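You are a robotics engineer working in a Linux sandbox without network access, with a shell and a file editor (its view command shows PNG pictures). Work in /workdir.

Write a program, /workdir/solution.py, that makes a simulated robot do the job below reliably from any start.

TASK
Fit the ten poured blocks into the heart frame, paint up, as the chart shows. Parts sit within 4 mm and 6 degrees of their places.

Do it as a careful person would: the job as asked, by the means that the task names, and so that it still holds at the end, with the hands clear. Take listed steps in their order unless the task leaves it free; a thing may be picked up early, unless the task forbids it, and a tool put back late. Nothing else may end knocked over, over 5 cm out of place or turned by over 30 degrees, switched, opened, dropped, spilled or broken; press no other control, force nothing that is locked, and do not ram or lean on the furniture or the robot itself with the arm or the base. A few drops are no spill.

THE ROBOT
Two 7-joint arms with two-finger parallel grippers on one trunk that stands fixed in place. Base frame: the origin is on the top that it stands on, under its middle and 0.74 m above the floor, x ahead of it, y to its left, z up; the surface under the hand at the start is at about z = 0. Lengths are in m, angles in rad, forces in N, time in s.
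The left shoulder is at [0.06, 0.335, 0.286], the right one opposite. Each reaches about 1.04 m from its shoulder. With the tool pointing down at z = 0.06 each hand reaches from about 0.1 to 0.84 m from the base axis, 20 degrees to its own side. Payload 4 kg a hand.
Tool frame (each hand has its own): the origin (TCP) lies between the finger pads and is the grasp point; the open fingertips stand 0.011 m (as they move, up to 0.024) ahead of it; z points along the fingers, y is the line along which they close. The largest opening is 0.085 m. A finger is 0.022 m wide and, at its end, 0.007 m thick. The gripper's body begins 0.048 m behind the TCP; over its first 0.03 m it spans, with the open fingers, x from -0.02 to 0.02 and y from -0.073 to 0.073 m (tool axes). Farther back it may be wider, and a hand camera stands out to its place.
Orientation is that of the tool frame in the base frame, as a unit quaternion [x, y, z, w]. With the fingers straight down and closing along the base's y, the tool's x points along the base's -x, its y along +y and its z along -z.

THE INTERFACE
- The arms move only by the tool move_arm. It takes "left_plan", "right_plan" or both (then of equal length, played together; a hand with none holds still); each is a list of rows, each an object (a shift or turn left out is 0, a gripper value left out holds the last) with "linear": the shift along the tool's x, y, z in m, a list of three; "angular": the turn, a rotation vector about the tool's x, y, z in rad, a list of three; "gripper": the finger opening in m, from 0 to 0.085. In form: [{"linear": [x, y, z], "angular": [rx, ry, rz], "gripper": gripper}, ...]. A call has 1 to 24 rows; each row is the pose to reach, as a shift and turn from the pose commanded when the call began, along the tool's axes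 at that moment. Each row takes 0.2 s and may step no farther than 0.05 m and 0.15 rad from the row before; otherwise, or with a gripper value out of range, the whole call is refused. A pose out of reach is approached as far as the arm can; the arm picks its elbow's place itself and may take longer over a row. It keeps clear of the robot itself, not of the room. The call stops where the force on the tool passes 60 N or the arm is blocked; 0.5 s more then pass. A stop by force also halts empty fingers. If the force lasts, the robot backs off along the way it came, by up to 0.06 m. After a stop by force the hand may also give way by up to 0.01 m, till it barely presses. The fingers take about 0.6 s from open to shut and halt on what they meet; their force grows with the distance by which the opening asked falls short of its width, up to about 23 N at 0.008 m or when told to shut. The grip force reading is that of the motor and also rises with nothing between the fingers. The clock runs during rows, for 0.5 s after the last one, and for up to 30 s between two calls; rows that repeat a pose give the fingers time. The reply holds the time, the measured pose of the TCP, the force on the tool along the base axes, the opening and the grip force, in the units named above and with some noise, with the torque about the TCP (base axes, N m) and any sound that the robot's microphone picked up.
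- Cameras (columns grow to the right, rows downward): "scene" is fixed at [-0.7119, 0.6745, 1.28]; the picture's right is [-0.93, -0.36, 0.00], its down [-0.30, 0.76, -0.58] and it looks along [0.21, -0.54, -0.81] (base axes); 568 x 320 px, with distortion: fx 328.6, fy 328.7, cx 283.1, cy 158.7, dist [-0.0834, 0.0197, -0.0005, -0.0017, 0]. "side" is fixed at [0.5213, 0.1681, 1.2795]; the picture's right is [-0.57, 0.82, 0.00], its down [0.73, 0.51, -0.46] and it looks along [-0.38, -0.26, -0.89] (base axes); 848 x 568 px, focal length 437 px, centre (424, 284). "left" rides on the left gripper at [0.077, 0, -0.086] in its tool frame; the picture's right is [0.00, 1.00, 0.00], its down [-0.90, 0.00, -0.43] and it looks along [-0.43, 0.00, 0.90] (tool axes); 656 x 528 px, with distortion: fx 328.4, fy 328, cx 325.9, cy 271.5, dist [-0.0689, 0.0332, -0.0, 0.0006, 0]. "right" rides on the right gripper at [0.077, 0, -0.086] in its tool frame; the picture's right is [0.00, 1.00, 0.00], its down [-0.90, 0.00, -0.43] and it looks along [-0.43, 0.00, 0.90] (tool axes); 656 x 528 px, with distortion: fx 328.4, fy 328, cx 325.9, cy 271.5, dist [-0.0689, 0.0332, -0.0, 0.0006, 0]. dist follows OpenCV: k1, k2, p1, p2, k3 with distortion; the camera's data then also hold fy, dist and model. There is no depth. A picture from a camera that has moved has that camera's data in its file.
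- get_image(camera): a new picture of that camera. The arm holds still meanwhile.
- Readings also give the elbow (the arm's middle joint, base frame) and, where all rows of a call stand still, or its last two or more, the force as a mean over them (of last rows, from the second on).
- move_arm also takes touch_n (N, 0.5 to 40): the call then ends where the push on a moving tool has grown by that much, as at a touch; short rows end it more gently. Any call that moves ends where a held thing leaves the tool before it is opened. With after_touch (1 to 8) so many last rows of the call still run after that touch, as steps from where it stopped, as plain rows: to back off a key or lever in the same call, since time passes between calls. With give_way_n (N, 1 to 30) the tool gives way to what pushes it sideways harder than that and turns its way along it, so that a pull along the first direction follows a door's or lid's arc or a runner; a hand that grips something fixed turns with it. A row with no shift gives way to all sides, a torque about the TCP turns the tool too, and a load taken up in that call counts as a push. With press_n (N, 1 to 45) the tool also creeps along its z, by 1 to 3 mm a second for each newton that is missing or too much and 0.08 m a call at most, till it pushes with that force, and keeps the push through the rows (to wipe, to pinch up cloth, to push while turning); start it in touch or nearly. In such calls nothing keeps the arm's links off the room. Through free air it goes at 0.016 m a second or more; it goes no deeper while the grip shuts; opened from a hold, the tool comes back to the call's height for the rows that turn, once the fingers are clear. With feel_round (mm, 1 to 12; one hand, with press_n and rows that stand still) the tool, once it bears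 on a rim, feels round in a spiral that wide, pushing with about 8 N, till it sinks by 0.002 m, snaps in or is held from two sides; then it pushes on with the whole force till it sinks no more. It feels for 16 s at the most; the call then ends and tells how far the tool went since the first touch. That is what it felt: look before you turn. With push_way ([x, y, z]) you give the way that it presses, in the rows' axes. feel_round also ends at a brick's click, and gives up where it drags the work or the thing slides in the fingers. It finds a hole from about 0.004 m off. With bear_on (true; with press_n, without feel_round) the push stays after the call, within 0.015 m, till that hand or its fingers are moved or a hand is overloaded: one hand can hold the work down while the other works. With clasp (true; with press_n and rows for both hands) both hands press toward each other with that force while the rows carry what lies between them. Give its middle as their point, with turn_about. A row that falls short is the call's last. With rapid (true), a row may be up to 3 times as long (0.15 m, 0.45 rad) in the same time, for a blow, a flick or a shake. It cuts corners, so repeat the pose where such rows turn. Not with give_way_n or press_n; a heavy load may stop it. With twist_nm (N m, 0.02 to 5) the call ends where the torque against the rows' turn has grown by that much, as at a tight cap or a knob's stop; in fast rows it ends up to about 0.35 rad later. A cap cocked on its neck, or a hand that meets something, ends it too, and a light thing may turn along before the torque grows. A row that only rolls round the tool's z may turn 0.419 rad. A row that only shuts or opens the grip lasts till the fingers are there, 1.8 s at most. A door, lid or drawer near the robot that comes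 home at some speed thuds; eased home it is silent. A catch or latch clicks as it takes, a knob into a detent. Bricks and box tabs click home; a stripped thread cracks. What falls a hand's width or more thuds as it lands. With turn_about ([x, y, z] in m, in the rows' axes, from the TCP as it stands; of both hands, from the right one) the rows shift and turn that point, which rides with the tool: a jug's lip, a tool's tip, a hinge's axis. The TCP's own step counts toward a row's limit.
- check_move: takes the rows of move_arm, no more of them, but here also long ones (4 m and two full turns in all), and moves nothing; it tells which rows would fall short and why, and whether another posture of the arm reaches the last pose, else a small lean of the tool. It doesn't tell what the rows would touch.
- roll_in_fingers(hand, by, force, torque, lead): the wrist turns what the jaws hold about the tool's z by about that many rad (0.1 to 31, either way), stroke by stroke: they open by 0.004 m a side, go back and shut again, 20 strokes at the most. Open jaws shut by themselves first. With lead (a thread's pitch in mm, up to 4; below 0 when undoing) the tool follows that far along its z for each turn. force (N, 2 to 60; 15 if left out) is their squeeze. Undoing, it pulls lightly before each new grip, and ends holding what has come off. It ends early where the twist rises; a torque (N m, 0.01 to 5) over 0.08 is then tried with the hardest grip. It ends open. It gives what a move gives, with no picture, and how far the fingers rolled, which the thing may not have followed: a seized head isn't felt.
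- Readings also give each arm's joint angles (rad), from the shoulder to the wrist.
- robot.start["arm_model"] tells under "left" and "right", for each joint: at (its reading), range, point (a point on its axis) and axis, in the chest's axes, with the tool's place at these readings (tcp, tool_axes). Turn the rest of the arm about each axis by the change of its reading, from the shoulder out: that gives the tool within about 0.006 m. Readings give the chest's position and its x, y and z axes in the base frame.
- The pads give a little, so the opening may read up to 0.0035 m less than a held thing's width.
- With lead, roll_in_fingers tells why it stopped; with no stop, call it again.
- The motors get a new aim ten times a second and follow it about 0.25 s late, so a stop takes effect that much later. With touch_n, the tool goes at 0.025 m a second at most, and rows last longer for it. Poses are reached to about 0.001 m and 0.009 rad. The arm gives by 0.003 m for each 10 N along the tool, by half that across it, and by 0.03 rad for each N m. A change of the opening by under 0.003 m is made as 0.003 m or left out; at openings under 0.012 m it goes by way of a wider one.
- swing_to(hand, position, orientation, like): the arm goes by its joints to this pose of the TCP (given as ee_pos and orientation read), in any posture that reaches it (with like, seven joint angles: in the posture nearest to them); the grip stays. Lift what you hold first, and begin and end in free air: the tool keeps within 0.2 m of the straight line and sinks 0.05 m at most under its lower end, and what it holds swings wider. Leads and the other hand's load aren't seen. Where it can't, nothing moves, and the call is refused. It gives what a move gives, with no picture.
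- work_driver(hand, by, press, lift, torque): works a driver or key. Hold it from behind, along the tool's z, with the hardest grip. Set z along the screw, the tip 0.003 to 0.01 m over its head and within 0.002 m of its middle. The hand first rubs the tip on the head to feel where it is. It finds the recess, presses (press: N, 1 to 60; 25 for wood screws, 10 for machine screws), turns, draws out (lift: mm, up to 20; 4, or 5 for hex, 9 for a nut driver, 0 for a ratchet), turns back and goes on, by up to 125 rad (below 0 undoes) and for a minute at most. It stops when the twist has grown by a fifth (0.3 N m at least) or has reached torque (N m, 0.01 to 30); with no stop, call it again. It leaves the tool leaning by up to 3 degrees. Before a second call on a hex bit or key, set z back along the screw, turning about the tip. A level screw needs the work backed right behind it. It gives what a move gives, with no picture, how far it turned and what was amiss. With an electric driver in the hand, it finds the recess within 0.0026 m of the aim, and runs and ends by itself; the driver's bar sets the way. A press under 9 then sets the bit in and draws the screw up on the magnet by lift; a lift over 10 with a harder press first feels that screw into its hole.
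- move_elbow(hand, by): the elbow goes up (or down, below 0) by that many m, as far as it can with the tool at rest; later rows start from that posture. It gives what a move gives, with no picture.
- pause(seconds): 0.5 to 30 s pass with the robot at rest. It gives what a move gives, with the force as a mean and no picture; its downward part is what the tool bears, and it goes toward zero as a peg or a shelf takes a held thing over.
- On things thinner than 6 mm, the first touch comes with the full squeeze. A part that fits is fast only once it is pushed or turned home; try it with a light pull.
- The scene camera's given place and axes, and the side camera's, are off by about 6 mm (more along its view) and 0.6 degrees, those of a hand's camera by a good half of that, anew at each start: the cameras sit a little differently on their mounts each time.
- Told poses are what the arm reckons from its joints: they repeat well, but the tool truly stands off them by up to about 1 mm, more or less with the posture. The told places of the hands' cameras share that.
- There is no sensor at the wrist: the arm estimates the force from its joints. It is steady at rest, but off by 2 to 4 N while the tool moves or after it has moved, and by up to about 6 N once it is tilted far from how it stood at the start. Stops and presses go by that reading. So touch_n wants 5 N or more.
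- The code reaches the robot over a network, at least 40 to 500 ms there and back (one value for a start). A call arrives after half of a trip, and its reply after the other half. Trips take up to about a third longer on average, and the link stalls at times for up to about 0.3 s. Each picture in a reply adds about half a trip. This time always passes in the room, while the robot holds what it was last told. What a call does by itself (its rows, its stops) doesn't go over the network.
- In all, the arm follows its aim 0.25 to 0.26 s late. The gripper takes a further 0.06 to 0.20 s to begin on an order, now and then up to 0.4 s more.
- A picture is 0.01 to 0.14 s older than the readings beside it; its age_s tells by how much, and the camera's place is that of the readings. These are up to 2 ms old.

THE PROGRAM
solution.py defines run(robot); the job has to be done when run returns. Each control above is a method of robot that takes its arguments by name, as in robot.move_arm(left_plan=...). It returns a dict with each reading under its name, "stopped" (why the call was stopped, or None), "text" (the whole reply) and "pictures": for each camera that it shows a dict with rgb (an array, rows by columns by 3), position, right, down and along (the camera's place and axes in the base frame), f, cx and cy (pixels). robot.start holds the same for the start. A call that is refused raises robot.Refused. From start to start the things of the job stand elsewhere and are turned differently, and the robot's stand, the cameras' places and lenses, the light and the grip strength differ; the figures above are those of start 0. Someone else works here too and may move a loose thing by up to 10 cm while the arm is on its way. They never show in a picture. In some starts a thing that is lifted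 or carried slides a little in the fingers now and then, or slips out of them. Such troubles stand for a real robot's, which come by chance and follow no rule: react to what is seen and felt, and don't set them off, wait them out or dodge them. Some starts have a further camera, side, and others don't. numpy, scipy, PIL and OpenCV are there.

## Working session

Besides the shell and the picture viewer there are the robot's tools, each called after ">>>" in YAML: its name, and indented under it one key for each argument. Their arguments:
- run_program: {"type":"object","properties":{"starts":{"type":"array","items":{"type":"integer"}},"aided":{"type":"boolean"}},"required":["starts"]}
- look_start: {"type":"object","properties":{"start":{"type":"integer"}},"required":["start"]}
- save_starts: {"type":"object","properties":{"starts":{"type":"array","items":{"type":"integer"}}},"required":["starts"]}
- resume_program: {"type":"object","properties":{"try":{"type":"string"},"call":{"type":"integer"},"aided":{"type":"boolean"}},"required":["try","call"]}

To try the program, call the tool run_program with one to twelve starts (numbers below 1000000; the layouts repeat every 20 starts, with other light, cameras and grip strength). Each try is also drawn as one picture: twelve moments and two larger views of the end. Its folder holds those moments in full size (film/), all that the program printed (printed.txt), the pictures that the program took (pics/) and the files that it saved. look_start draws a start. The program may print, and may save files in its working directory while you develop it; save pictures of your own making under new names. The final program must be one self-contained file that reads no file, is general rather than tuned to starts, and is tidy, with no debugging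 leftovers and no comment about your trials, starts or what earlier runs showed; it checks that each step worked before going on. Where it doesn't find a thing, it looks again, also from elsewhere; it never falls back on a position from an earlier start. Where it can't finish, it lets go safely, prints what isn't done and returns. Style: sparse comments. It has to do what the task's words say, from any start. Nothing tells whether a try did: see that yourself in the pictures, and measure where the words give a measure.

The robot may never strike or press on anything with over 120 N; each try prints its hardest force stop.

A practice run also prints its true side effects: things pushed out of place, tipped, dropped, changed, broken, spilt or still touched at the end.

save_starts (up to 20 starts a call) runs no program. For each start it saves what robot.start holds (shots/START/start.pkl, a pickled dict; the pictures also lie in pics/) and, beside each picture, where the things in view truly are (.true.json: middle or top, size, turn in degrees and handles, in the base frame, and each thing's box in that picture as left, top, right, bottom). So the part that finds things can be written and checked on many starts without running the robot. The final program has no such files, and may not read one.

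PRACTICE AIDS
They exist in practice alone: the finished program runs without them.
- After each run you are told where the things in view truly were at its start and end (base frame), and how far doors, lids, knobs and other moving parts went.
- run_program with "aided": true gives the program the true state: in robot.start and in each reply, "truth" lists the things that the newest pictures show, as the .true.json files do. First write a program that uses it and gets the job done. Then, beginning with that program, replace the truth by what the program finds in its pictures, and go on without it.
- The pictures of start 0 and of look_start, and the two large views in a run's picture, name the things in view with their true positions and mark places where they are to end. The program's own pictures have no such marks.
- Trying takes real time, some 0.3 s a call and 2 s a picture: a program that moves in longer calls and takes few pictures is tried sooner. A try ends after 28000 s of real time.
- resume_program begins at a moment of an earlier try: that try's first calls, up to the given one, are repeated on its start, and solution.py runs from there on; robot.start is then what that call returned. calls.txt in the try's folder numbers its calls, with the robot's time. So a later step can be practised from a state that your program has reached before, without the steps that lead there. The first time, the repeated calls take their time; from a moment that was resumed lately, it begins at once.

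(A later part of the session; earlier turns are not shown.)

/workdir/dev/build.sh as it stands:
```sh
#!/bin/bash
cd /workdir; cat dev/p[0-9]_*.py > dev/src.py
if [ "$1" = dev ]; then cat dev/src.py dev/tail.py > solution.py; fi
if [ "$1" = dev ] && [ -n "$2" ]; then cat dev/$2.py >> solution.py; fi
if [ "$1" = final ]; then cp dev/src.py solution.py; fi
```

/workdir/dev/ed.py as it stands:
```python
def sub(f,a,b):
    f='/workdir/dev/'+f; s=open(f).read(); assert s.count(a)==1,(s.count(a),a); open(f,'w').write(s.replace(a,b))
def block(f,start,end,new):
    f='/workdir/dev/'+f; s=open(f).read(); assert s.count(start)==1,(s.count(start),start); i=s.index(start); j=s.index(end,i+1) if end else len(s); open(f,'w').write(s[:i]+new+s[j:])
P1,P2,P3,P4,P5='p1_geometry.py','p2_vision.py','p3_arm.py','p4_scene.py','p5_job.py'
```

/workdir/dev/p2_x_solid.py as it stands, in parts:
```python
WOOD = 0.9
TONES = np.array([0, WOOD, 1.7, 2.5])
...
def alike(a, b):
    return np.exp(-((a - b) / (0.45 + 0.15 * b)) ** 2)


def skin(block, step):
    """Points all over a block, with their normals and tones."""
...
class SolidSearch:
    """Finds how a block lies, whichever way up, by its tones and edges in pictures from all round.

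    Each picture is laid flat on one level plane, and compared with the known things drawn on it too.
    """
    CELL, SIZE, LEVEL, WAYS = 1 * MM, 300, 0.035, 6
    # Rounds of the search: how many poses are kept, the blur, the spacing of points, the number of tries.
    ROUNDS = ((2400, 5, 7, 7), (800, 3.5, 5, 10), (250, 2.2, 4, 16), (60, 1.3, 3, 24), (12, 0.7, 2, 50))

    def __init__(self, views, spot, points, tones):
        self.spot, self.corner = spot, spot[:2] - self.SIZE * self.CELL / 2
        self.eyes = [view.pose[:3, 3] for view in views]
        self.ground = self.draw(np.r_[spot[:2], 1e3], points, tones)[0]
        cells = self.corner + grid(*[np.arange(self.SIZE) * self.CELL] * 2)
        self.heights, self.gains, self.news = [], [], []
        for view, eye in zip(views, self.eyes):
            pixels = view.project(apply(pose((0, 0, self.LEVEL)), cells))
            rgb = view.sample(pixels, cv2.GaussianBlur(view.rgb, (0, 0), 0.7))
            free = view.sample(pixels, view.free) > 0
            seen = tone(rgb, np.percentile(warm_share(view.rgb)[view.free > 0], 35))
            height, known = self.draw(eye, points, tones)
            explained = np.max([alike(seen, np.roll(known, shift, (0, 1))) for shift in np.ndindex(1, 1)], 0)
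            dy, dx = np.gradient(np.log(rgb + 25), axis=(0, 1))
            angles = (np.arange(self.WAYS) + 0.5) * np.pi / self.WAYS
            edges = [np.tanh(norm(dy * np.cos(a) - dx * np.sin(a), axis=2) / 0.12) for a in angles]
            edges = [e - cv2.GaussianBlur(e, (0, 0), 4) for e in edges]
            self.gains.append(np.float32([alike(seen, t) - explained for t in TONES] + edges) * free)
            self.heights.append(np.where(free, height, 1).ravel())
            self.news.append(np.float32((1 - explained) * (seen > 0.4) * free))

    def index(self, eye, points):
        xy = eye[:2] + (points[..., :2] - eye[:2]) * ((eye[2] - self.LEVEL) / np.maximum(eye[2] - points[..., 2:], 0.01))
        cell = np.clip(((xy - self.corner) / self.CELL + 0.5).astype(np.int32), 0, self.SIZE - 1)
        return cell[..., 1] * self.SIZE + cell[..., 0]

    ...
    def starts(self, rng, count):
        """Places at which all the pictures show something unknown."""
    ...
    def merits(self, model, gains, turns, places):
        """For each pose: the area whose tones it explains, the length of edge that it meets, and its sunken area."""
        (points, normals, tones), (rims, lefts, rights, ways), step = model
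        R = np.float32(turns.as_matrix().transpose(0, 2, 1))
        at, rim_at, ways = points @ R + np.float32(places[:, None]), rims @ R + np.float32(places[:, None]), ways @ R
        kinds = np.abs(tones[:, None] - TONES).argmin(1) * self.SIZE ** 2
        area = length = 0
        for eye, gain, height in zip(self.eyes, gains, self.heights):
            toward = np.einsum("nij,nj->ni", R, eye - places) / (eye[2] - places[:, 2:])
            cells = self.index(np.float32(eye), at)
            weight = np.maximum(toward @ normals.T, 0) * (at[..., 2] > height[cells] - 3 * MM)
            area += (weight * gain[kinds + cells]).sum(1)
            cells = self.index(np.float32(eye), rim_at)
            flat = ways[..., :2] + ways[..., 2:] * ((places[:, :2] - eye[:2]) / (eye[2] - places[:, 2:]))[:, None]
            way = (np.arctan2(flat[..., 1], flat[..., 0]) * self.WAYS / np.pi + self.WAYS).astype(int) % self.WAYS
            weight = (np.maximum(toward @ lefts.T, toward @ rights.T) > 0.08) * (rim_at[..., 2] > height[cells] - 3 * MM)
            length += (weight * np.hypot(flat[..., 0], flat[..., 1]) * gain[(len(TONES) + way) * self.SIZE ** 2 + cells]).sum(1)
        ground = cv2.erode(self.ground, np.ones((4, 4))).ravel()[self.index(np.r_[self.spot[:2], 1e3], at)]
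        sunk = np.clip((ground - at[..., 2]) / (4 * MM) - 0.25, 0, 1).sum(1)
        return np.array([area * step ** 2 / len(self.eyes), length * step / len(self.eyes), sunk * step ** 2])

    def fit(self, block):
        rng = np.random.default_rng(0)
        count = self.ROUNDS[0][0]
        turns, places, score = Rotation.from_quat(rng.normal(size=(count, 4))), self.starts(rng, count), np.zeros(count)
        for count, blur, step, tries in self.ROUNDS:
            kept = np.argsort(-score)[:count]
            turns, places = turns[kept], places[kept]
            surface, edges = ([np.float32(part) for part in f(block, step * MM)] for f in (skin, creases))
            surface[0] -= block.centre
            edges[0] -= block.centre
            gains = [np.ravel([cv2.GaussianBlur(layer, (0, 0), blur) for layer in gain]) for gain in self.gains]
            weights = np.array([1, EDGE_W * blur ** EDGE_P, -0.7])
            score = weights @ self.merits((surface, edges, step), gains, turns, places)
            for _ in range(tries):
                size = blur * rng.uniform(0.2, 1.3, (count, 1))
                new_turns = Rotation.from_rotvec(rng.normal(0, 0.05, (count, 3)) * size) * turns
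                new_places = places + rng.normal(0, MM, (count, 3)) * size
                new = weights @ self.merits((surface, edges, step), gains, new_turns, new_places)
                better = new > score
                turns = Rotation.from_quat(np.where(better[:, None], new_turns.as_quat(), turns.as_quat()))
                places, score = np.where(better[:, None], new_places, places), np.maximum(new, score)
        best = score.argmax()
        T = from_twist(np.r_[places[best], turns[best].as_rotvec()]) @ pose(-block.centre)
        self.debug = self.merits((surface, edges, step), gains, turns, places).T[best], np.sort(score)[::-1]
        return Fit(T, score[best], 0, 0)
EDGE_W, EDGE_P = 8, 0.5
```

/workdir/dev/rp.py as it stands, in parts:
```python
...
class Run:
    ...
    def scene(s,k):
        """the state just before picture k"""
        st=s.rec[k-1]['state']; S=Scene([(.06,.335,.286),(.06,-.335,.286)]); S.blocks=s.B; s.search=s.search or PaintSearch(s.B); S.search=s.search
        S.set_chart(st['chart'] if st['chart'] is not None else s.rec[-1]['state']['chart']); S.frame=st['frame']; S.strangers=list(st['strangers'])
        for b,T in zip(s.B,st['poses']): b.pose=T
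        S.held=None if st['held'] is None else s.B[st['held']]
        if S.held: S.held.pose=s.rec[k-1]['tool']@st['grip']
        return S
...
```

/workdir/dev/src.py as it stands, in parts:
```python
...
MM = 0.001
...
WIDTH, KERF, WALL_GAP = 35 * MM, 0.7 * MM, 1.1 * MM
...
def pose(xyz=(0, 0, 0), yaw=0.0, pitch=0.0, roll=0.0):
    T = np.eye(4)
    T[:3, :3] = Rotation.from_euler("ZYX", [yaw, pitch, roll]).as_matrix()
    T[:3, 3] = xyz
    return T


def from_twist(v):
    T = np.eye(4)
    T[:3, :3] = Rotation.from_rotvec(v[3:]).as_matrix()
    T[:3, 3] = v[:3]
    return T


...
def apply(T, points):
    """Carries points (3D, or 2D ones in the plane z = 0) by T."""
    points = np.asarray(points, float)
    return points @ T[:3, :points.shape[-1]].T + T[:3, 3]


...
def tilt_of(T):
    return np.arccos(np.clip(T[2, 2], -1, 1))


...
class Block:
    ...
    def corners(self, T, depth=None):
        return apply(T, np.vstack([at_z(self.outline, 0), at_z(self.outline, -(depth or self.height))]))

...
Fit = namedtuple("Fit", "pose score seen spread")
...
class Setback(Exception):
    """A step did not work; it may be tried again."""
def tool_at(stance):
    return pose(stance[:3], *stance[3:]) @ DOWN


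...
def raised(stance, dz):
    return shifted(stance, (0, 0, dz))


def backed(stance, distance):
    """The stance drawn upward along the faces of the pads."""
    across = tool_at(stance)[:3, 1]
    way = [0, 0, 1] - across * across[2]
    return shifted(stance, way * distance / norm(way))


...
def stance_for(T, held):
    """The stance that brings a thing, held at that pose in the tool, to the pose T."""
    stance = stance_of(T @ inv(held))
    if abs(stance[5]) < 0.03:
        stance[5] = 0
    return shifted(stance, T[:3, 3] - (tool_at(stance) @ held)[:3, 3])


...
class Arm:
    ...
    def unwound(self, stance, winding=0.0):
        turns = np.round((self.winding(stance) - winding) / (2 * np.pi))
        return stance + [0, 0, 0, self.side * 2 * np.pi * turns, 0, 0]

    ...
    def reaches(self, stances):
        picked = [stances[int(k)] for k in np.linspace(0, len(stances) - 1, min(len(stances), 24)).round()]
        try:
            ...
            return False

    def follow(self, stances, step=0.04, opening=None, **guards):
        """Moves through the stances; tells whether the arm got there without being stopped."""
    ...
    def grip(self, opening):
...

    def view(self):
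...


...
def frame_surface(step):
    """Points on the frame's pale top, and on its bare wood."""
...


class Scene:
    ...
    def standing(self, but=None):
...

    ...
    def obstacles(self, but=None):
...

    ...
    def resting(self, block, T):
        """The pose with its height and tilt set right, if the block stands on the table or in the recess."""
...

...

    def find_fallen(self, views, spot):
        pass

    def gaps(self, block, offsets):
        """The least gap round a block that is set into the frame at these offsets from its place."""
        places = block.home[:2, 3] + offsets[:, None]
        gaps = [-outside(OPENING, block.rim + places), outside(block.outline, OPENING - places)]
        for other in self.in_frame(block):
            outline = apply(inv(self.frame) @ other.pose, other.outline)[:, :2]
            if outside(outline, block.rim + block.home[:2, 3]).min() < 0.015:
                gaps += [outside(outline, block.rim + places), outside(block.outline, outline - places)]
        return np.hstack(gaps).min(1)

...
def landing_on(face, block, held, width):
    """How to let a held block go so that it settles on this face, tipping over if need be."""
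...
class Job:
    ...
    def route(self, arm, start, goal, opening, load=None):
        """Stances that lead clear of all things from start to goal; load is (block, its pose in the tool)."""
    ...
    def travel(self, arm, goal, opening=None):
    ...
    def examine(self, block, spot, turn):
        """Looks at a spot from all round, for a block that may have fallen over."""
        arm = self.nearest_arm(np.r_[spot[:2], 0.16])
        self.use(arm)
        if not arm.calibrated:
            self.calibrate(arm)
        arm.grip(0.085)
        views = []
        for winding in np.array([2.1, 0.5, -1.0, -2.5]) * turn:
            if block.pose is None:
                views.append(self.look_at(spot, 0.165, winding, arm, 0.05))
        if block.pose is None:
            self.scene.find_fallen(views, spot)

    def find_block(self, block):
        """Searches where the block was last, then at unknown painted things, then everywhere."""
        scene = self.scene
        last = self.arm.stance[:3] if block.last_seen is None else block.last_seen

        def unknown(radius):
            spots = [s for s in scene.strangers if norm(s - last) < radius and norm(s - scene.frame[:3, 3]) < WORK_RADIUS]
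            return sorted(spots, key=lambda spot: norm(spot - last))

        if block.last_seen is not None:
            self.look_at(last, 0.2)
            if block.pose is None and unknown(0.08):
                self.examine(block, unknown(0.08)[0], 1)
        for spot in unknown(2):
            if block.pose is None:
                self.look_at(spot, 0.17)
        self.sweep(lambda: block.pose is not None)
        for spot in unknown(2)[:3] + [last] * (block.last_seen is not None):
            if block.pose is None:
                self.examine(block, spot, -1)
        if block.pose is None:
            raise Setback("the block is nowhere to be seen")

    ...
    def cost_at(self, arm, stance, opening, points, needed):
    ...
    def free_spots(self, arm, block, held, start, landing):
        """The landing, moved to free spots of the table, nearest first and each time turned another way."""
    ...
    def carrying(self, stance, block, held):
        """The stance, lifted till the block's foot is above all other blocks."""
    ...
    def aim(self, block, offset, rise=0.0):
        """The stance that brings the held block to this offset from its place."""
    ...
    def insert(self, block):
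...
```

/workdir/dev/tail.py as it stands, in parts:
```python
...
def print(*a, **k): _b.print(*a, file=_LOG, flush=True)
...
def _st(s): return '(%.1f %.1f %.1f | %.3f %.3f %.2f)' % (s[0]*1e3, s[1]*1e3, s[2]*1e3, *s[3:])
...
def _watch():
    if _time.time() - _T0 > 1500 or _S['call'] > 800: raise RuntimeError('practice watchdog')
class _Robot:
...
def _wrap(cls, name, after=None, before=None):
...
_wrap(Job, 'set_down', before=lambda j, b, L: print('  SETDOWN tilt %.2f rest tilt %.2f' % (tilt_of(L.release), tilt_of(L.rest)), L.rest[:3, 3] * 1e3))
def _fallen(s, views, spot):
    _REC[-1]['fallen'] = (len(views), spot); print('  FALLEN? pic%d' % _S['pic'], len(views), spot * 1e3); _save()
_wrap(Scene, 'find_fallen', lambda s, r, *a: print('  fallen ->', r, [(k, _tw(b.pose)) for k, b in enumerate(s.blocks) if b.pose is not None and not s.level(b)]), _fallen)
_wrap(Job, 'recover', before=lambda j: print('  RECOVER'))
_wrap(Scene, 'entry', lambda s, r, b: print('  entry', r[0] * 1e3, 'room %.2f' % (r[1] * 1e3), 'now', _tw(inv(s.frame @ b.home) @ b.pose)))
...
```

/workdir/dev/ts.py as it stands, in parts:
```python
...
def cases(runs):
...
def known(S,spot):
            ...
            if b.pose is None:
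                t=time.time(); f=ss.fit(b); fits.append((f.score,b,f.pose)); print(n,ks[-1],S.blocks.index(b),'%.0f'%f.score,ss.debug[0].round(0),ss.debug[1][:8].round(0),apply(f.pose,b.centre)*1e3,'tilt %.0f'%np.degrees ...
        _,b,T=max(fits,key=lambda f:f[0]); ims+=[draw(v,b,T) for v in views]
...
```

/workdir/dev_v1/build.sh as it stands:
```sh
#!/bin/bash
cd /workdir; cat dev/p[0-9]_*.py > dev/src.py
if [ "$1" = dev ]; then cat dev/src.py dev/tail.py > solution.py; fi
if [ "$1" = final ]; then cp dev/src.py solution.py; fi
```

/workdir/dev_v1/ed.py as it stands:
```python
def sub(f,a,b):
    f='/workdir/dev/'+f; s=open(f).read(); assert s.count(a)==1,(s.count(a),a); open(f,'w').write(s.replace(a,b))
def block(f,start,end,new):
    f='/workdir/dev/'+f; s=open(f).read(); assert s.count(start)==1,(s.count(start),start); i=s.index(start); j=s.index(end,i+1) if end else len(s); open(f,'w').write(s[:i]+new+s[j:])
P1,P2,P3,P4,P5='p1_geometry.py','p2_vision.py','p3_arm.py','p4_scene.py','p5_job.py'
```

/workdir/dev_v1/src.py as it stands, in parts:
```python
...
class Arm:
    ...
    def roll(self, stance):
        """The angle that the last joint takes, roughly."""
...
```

View /workdir/v/a.png

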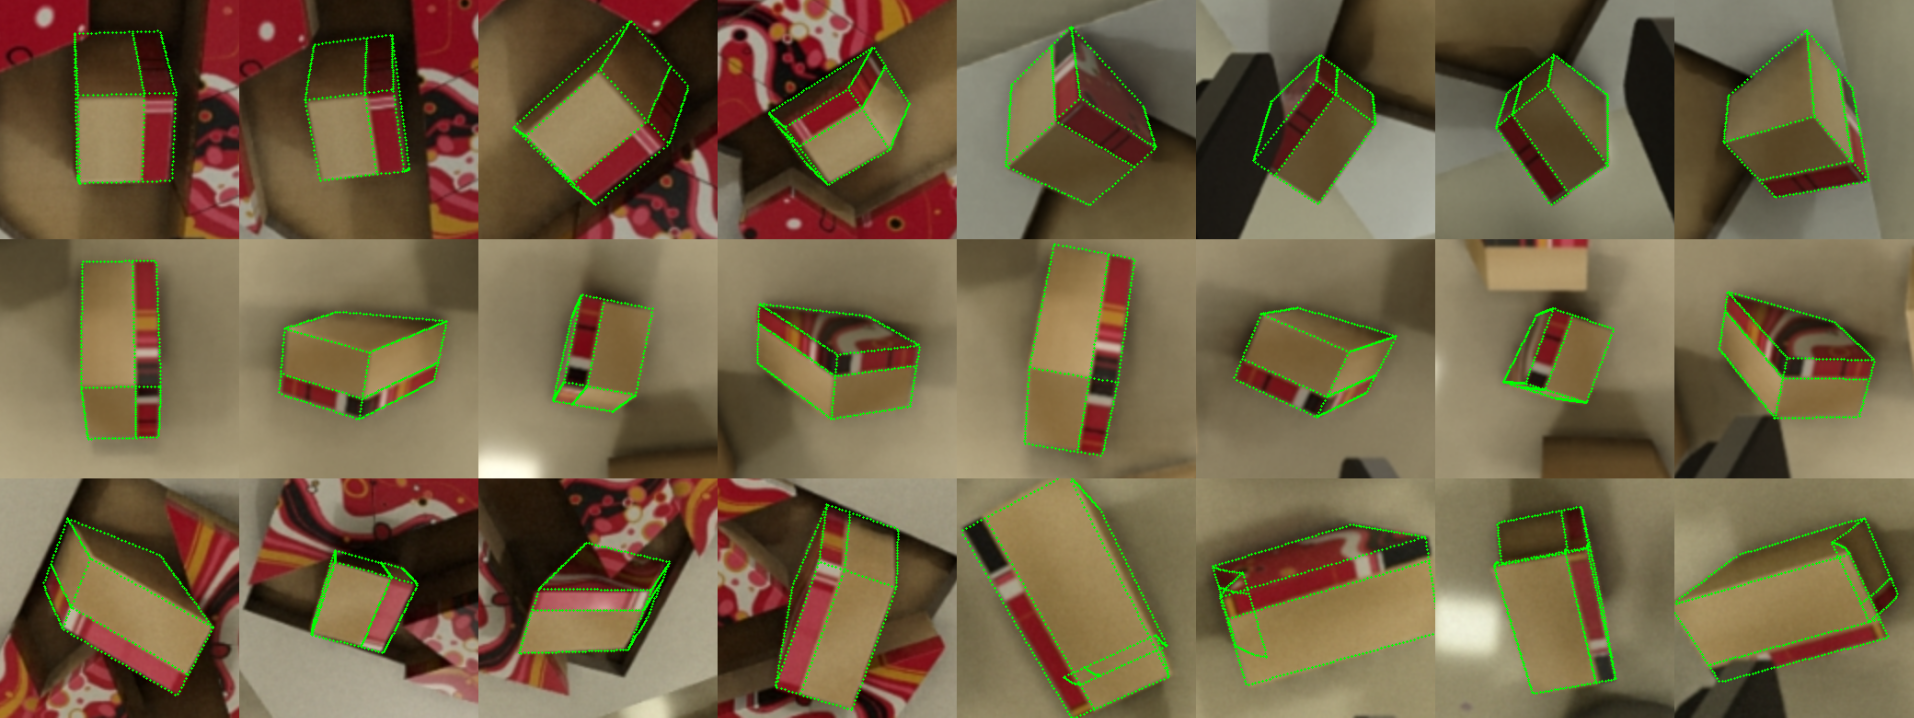

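```bash
cd /workdir && cat > dev/e5.py <<'E'
import sys; sys.path.insert(0,'/workdir/dev')
from ed import *
S='p2_x_solid.py'
sub(S,'''            explained = np.max([alike(seen, np.roll(known, shift, (0, 1))) for shift in np.ndindex(1, 1)], 0)
''','''            explained = alike(seen, known)
''')
sub(S,'''        area = length = 0
''','''        area = length = in_view = 0
''')
sub(S,'''            length += (weight * np.hypot(flat[..., 0], flat[..., 1]) * gain[(len(TONES) + way) * self.SIZE ** 2 + cells]).sum(1)
''','''            weight = weight * np.hypot(flat[..., 0], flat[..., 1])
            length += (weight * gain[(len(TONES) + way) * self.SIZE ** 2 + cells]).sum(1)
            in_view += weight.sum(1)
''')
sub(S,"length * step / len(self.eyes), sunk * step ** 2])","length * step / len(self.eyes), sunk * step ** 2, length / (in_view + 40)])")
sub(S,"blur ** EDGE_P, -0.7]","blur ** EDGE_P, -0.7, 0]")
sub(S,"def fit(self, block):\n        rng = np.random.default_rng(0)","def fit(self, block, seed=0):\n        rng = np.random.default_rng(seed)")
E
python3 dev/e5.py; dev/build.sh; cat > dev/t.py <<'E'
import sys; sys.path.insert(0,'dev')
from ts import *
C=[]
for (n,r,ks,spot),k in zip(cases(['7/1','8/6','8/11']),(3,3,4,4,7,8)):
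    S=r.scene(ks[-1]); views=[r.view(j) for j in ks]
    if k in(4,8) or n=='8/6': continue
    ss=SolidSearch(views,spot,*known(S,spot)); b=S.blocks[k]; ref=ss.fit(b).pose; print(n,k,ss.debug[0]); C.append((ss,b,ref))
    S.blocks[k].pose=ref; s2=SolidSearch(views,spot,*known(S,spot))
    for j in (4,7,9): s2.fit(S.blocks[j]); print('   nothing there',j,s2.debug[0])
    for j in (4,6): ss.fit(S.blocks[j]); print('   wrong block',j,ss.debug[0])
w,p=float(sys.argv[1]),float(sys.argv[2])
for w,p in ((8,.5),(16,.5),(12,1),(25,.5)):
    src.EDGE_W,src.EDGE_P=w,p; out=[]
    for ss,b,ref in C:
        for seed in range(1,6):
            f=ss.fit(b,seed); out.append('%.0f(%d)'%(norm(b.corners(f.pose)-b.corners(ref),axis=1).max()*1e3,(ss.debug[1]>.93*ss.debug[1][0]).sum()))
    print(w,p,' '.join(out))
E
python3 dev/t.py 1 1
```

```text
7/1 3 [392.83  95.48   0.     0.26]
   nothing there 4 [-171.44   11.49    0.11    0.04]
   nothing there 7 [-129.94   10.03    0.      0.04]
   nothing there 9 [-389.4    14.88    4.84    0.05]
   wrong block 4 [135.79  61.61   0.     0.16]
   wrong block 6 [200.53  57.04  12.12   0.19]
8/11 7 [472.6   82.86   0.     0.23]
   nothing there 4 [-98.9   12.58   0.     0.04]
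   nothing there 7 [-116.14   22.81    0.      0.08]
   nothing there 9 [-911.71   13.67   15.72    0.03]
   wrong block 4 [334.16  41.25  15.01   0.12]
   wrong block 6 [330.9   46.99   0.     0.14]
8 0.5 2(1) 2(3) 1(1) 1(2) 3(2) 1(4) 1(3) 2(3) 1(2) 2(5)
16 0.5 3(1) 1(2) 4(1) 1(3) 3(2) 2(1) 2(1) 3(2) 2(1) 1(1)
12 1 2(1) 1(3) 2(1) 1(2) 1(2) 2(3) 1(1) 2(3) 2(1) 3(3)
25 0.5 2(2) 2(4) 3(2) 2(1) 2(4) 4(1) 2(2) 3(2) 2(2) 1(2)
```

```bash
cd /workdir && cat > dev/e6.py <<'E'
import sys; sys.path.insert(0,'/workdir/dev')
from ed import *
S='p2_x_solid.py'
block(S,'    # Rounds of','    def __init__','''    # Rounds of the search: poses kept, copies of each, blur in cells, spacing of points in mm, tries.
    ROUNDS = ((3000, 1, 5, 7, 7), (900, 1, 3.5, 5, 10), (250, 1, 2.2, 4, 16), (40, 2, 1.3, 3, 24),
              (6, 4, 0.9, 2, 30), (1, 24, 0.6, 2, 25))

''')
block(S,'    def fit(self',None,'''    def fit(self, block):
        """Climbs from many random poses; gives the best one's mean edge strength, and that pose."""
        rng = np.random.default_rng(0)
        count = self.ROUNDS[0][0]
        turns, places, score = Rotation.from_quat(rng.normal(size=(count, 4))), self.starts(rng, count), np.zeros(count)
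        for count, copies, blur, step, tries in self.ROUNDS:
            kept = np.repeat(np.argsort(-score)[:count], copies)
            turns, places = turns[kept], places[kept]
            surface, edges = ([np.float32(part) for part in parts(block, step * MM)] for parts in (skin, creases))
            surface[0] -= block.centre
            edges[0] -= block.centre
            model = surface, edges, step
            gains = [np.ravel([cv2.GaussianBlur(layer, (0, 0), blur) for layer in gain]) for gain in self.gains]
            weights = np.array([1, 12 * blur ** 0.6, -0.7, 0])
            score = weights @ self.merits(model, gains, turns, places)
            for _ in range(tries):
                size = blur * rng.uniform(0.2, 1.3, (len(kept), 1))
                new_turns = Rotation.from_rotvec(rng.normal(0, 0.045, places.shape) * size) * turns
                new_places = places + rng.normal(0, 0.9 * MM, places.shape) * size
                new = weights @ self.merits(model, gains, new_turns, new_places)
                better = (new > score)[:, None]
                turns = Rotation.from_quat(np.where(better, new_turns.as_quat(), turns.as_quat()))
                places, score = np.where(better, new_places, places), np.maximum(new, score)
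        best = score.argmax()
        T = from_twist(np.r_[places[best], turns[best].as_rotvec()]) @ pose(-block.centre)
        return self.merits(model, gains, turns, places)[3, best], T
''')
sub(S,'''        """For each pose: the area whose tones it explains, the length of edge that it meets, and its sunken area."""''','''        """For each pose: the area explained, the edge length met, the area sunk in things, the mean edge strength."""''')
block(P4,'    def find_fallen','    def gaps','''    def surfaces(self, spot):
        """Close-set points on the known things round a spot, and their tones."""
        top, wood = (apply(self.frame, points) for points in frame_surface(0.7 * MM))
        parts = [(top, np.zeros(len(top))), (wood, np.full(len(wood), WOOD))]
        for block in self.standing():
            if norm((block.pose[:3, 3] - spot)[:2]) < 0.25:
                points, _, tones = skin(block, 0.7 * MM)
                parts.append((apply(block.pose, points), tones))
        return [np.concatenate(column) for column in zip(*parts)]

    def find_fallen(self, views, spot, wanted):
        """Fits the missing blocks, whichever way up, to what is unknown round the spot."""
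        while wanted.pose is None:
            search = SolidSearch(views, spot, *self.surfaces(spot))
            missing = [wanted] + [b for b in self.blocks if b.pose is None and b is not wanted][:2]
            score, T, block = max(((*search.fit(b), b) for b in missing), key=lambda fit: fit[0])
            if score < 0.13:
                return
            block.pose = self.resting(block, T)
            self.strangers = [s for s in self.strangers if norm((s - apply(T, block.centre))[:2]) > 0.06]

''')
sub(P5,'self.scene.find_fallen(views, spot)','self.scene.find_fallen(views, spot, block)')
sub(P5,'''            if block.pose is None and unknown(0.08):
                self.examine(block, unknown(0.08)[0], 1)
''','''            if block.pose is None:
                self.examine(block, (unknown(0.16) + [last])[0], 1)
''')
T='tail.py'
sub(T,"def _fallen(s, views, spot):","def _fallen(s, views, spot, w):")
sub(T,"_wrap(Job, 'recover'","_wrap(SolidSearch, 'fit', lambda s, r, b: print('  solid', b.name, '%.2f' % r[0], apply(r[1], b.centre) * 1e3, 'tilt %.0f' % np.degrees(tilt_of(r[1])), 'low %.1f' % (b.corners(r[1])[:, 2].min() * 1e3)))\n_wrap(Job, 'recover'")
sub(T,"_S['call'] > 800","_S['call'] > 1000")
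sub('ts.py','''t=time.time(); f=ss.fit(b); fits.append((f.score,b,f.pose)); print(n,ks[-1],S.blocks.index(b),'%.0f'%f.score,ss.debug[0].round(0),ss.debug[1][:8].round(0),apply(f.pose''','''t=time.time(); f=Fit(*ss.fit(b)[::-1],0,0); fits.append((f.score,b,f.pose)); print(n,ks[-1],S.blocks.index(b),'%.2f'%f.score,apply(f.pose''')
E
python3 dev/e6.py; cat > dev/h_toss.py <<'E'

_H = {}
_insert, _landing_on = Job.insert, landing_on
def _rng(job):
    if 'rng' not in _H:
        _H['rng'] = rng = np.random.default_rng(int(abs(job.arms[0].told_mount[0, 3]) * 1e7 + job.arms[0].shoulder[0] * 1e5 + abs(job.scene.chart[1, 3]) * 1e5))
        _H['todo'] = set(rng.choice(10, 4, replace=False).tolist()); _H['flip'] = rng.random() < .6
    return _H['rng']
def _toss(job, block):
    """practice only: lets a block fall, to exercise the recovery"""
    scene, arm, rng = job.scene, job.arm, _rng(job)
    k = scene.blocks.index(block)
    if k not in _H['todo']: return _insert(job, block)
    _H['todo'].discard(k)
    for _ in range(40):
        st = arm.unwound(job.aim(block, rng.uniform(-.022, .022, 2)))
        xy = (tool_at(st) @ job.held)[:2, 3]; kind = rng.random()
        st[3] += rng.uniform(-.4, .4)
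        if kind > .35: st[4], st[5] = rng.uniform(-.6, .6), rng.choice([-1, 1]) * rng.uniform(.4, .9)
        st = job.carrying(raised(st, -.03), block, job.held); st[:2] += xy - (tool_at(st) @ job.held)[:2, 3]
        way = job.route(arm, arm.stance, st, .06, (block, job.held))
        if job.cost_at(arm, st, .06, scene.obstacles(block), .012) < .8 and way and arm.reaches(way): break
    else: return _insert(job, block)
    job.travel(arm, st); print('TOSS', k, _st(st))
    arm.grip(.06); arm.follow([backed(arm.stance, .04)]); arm.grip(0.0)
    raise Setback('tossed')
Job.insert = _toss
_set_down = Job.set_down
def _flip(job, block, landing):
    if _H.get('flip') and job.width != WIDTH:
        L = landing_on(1, block, job.held, job.width)
        for spot in itertools.islice(job.free_spots(job.arm, block, job.held, job.arm.stance, L), 3) if L else []:
            goal = job.arm.unwound(stance_for(spot.release, job.held))
            way = job.route(job.arm, job.arm.stance, job.carrying(goal, block, job.held), .04, (block, job.held))
            if way and job.arm.reaches([*way, goal]):
                _H['flip'] = False; print('FLIP'); return _set_down(job, block, spot)
    return _set_down(job, block, landing)
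Job.set_down = _flip
E
dev/build.sh dev h_toss; python3 dev/ts.py 7/1,8/11
```

```text
7/1 50 3 0.29 [385.23 104.72  36.87] tilt 91 low 20.5 0.8+4.5s
8/11 64 7 0.27 [355.77 -86.85  37.98] tilt 91 low 19.6 0.8+4.4s
8/11 71 7 0.10 [147.23  54.51  19.13] tilt 93 low -0.6 0.6+4.5s
8/11 71 8 0.21 [136.8   57.2   17.98] tilt 90 low -0.9 0.6+7.6s
```

>>> run_program:
  starts: [8,9,12,15]

```text
start 8: the program ran to its end; ended at 837 s after 516 calls; force stops 0; side effects: none; picture: runs/009_start8/film.png
truly, at the start (base frame, m): heart frame middle [0.293, -0.085, 0.015], turned 80.0 degrees; low poured block middle [0.386, -0.462, 0.01], turned 145.0 degrees; medium poured block middle [0.095, 0.15, 0.016], turned 105.0 degrees; medium poured block middle [0.178, -0.282, 0.016], turned 172.0 degrees; medium poured block middle [0.211, 0.131, 0.016], turned 24.0 degrees; tall poured block middle [0.25, -0.406, 0.021], turned 137.0 degrees; tall poured block middle [0.335, 0.26, 0.021], turned 25.0 degrees; medium poured block middle [0.096, -0.064, 0.016], turned -174.0 degrees; medium poured block middle [0.25, 0.285, 0.016], turned -167.0 degrees; medium poured block middle [0.345, -0.288, 0.016], turned 149.0 degrees; low poured block middle [0.318, 0.125, 0.01], turned -177.0 degrees; heart chart middle [0.526, -0.07, 0.133], turned -90.0 degrees
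truly, at the end (base frame, m): heart frame middle [0.293, -0.085, 0.015], turned 80.0 degrees; low poured block middle [0.255, -0.152, 0.03], turned 79.0 degrees; medium poured block middle [0.315, -0.127, 0.036], turned 80.0 degrees; medium poured block middle [0.266, -0.118, 0.036], turned 79.0 degrees; medium poured block middle [0.228, -0.111, 0.036], turned 80.0 degrees; tall poured block middle [0.25, -0.406, 0.021], turned 137.0 degrees; tall poured block middle [0.335, 0.26, 0.021], turned 25.0 degrees; medium poured block middle [0.096, -0.064, 0.016], turned -174.0 degrees; medium poured block middle [0.25, 0.285, 0.016], turned -167.0 degrees; medium poured block middle [0.262, 0.17, 0.016], turned 89.0 degrees; low poured block middle [0.282, -0.01, 0.03], turned 79.0 degrees; heart chart middle [0.526, -0.07, 0.133], turned -90.0 degrees

upper right medium block: the move was cut short
upper right medium block: the move was cut short
upper right medium block: the move was cut short
upper right medium block: the move was cut short
upper right medium block: the move was cut short
upper right medium block: the move was cut short
upper right medium block: the move was cut short
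upper right medium block: the move was cut short
upper right medium block: the move was cut short
upper right medium block: the move was cut short
upper right medium block: the move was cut short
upper right medium block: the move was cut short
Not done: upper right medium block, middle right medium block, lower right medium block, upper tall block, low
robot time 837 real 765 cpu 64 pics 128

start 9: the program ran to its end; ended at 804 s after 514 calls; force stops 0; side effects: none; picture: runs/009_start9/film.png
truly, at the start (base frame, m): heart frame middle [0.328, -0.122, 0.015], turned -114.0 degrees; low poured block middle [0.535, -0.435, 0.01], turned -21.0 degrees; medium poured block middle [0.24, 0.083, 0.016], turned 80.0 degrees; medium poured block middle [0.29, -0.342, 0.016], turned -174.0 degrees; medium poured block middle [0.337, 0.133, 0.016], turned 146.0 degrees; tall poured block middle [0.373, -0.38, 0.021], turned -163.0 degrees; tall poured block middle [0.135, -0.049, 0.021], turned 174.0 degrees; medium poured block middle [0.188, -0.337, 0.016], turned 173.0 degrees; medium poured block middle [0.15, 0.108, 0.016], turned 75.0 degrees; medium poured block middle [0.298, -0.481, 0.016], turned 52.0 degrees; low poured block middle [0.429, 0.11, 0.01], turned -16.0 degrees; heart chart middle [0.582, -0.15, 0.133], turned -90.0 degrees
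truly, at the end (base frame, m): heart frame middle [0.328, -0.122, 0.015], turned -114.0 degrees; low poured block middle [0.379, -0.067, 0.03], turned -113.0 degrees; medium poured block middle [0.315, -0.079, 0.036], turned -114.0 degrees; medium poured block middle [0.362, -0.098, 0.036], turned -114.0 degrees; medium poured block middle [0.396, -0.113, 0.036], turned -114.0 degrees; tall poured block middle [0.373, -0.38, 0.021], turned -163.0 degrees; tall poured block middle [0.135, -0.049, 0.021], turned 174.0 degrees; medium poured block middle [0.189, -0.319, 0.016], turned 172.0 degrees; medium poured block middle [0.328, -0.163, 0.036], turned -114.0 degrees; medium poured block middle [0.365, -0.178, 0.036], turned -114.0 degrees; low poured block middle [0.322, -0.198, 0.03], turned -114.0 degrees; steel stopper middle [0.361, -0.706, 0.04], turned -90.0 degrees; purple collar middle [0.283, -0.705, 0.006], turned -90.0 degrees; yellow collar middle [0.218, -0.71, 0.006], turned -90.0 degrees; steel stopper middle [0.425, -0.706, 0.04], turned -90.0 degrees; steel stopper middle [0.361, -0.764, 0.04], turned -90.0 degrees
TOSS 2 (395.4 -98.6 101.5 | -0.492 0.141 0.48)
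upper left medium block: tossed
TOSS 5 (351.3 -174.3 106.3 | -0.266 -0.006 0.00)
upper right medium block: tossed
TOSS 4 (345.9 -70.1 105.5 | -0.445 -0.000 0.00)
lower left medium block: tossed
lower left medium block: the block has been moved
Not done: lower right medium block, upper tall block, lower tall block
robot time 804 real 791 cpu 43 pics 141

start 12: the program ran to its end; ended at 623 s after 389 calls; force stops 0; side effects: none; picture: runs/009_start12/film.png
truly, at the start (base frame, m): heart frame middle [0.374, -0.228, 0.015], turned -93.0 degrees; low poured block middle [0.572, -0.508, 0.01], turned 31.0 degrees; medium poured block middle [0.403, 0.177, 0.016], turned 119.0 degrees; medium poured block middle [0.224, -0.453, 0.016], turned -139.0 degrees; medium poured block middle [0.168, -0.038, 0.016], turned -118.0 degrees; tall poured block middle [0.424, -0.418, 0.021], turned 76.0 degrees; tall poured block middle [0.188, -0.169, 0.021], turned 8.0 degrees; medium poured block middle [0.21, -0.357, 0.016], turned 23.0 degrees; medium poured block middle [0.45, 0.065, 0.016], turned -164.0 degrees; medium poured block middle [0.293, -0.413, 0.016], turned -173.0 degrees; low poured block middle [0.327, -0.062, 0.01], turned 85.0 degrees; heart chart middle [0.631, -0.211, 0.133], turned -89.0 degrees
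truly, at the end (base frame, m): heart frame middle [0.374, -0.228, 0.015], turned -93.0 degrees; low poured block middle [0.404, -0.157, 0.03], turned -94.0 degrees; medium poured block middle [0.403, 0.177, 0.016], turned 119.0 degrees; medium poured block middle [0.224, -0.453, 0.016], turned -139.0 degrees; medium poured block middle [0.436, -0.195, 0.036], turned -93.0 degrees; tall poured block middle [0.424, -0.418, 0.021], turned 76.0 degrees; tall poured block middle [0.188, -0.169, 0.021], turned 8.0 degrees; medium poured block middle [0.21, -0.357, 0.016], turned 23.0 degrees; medium poured block middle [0.402, -0.03, 0.016], turned -55.0 degrees; medium poured block middle [0.429, -0.267, 0.036], turned -96.0 degrees; low poured block middle [0.395, -0.301, 0.03], turned -94.0 degrees; heart chart middle [0.631, -0.211, 0.133], turned -89.0 degrees
t medium block: the move was cut short
middle right medium block: the move was cut short
middle right medium block: the move was cut short
middle right medium block: the move was cut short
middle right medium block: the move was cut short
middle right medium block: the move was cut short
middle right medium block: the move was cut short
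middle right medium block: the move was cut short
middle right medium block: the move was cut short
middle right medium block: the move was cut short
middle right medium block: the move was cut short
middle right medium block: the move was cut short
Not done: middle left medium block, lower left medium block, middle right medium block, lower right medium blo
robot time 623 real 538 cpu 41 pics 89

start 15: the program ran to its end; ended at 566 s after 421 calls; force stops 0; side effects: none; picture: runs/009_start15/film.png
truly, at the start (base frame, m): heart frame middle [0.368, -0.1, 0.015], turned -90.0 degrees; low poured block middle [0.174, -0.247, 0.01], turned -164.0 degrees; medium poured block middle [0.176, 0.156, 0.016], turned -137.0 degrees; medium poured block middle [0.259, -0.35, 0.016], turned -11.0 degrees; medium poured block middle [0.247, 0.07, 0.016], turned -101.0 degrees; tall poured block middle [0.18, -0.125, 0.021], turned 28.0 degrees; tall poured block middle [0.424, 0.201, 0.021], turned 102.0 degrees; medium poured block middle [0.334, -0.256, 0.016], turned -67.0 degrees; medium poured block middle [0.163, 0.063, 0.016], turned -5.0 degrees; medium poured block middle [0.454, -0.303, 0.016], turned -150.0 degrees; low poured block middle [0.437, 0.095, 0.01], turned -142.0 degrees; heart chart middle [0.612, -0.106, 0.133], turned -88.0 degrees
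truly, at the end (base frame, m): heart frame middle [0.368, -0.1, 0.015], turned -90.0 degrees; low poured block middle [0.394, -0.028, 0.03], turned -90.0 degrees; medium poured block middle [0.176, 0.156, 0.016], turned -137.0 degrees; medium poured block middle [0.259, -0.35, 0.016], turned -11.0 degrees; medium poured block middle [0.428, -0.064, 0.036], turned -90.0 degrees; tall poured block middle [0.18, -0.125, 0.021], turned 28.0 degrees; tall poured block middle [0.424, 0.201, 0.021], turned 102.0 degrees; medium poured block middle [0.377, 0.111, 0.018], turned -52.0 degrees; medium poured block middle [0.385, -0.137, 0.036], turned -89.0 degrees; medium poured block middle [0.424, -0.136, 0.036], turned -90.0 degrees; low poured block middle [0.394, -0.173, 0.03], turned -89.0 degrees; heart chart middle [0.612, -0.106, 0.133], turned -88.0 degrees

lower right medium block: the move was cut short
lower right medium block: the move was cut short
lower right medium block: the move was cut short
lower right medium block: the move was cut short
lower right medium block: the move was cut short
lower right medium block: the move was cut short
lower right medium block: the move was cut short
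lower right medium block: the move was cut short
lower right medium block: the move was cut short
lower right medium block: the move was cut short
lower right medium block: the move was cut short
lower right medium block: the move was cut short
Not done: middle left medium block, lower left medium block, lower right medium block, upper tall block, lower
robot time 566 real 513 cpu 41 pics 97
```

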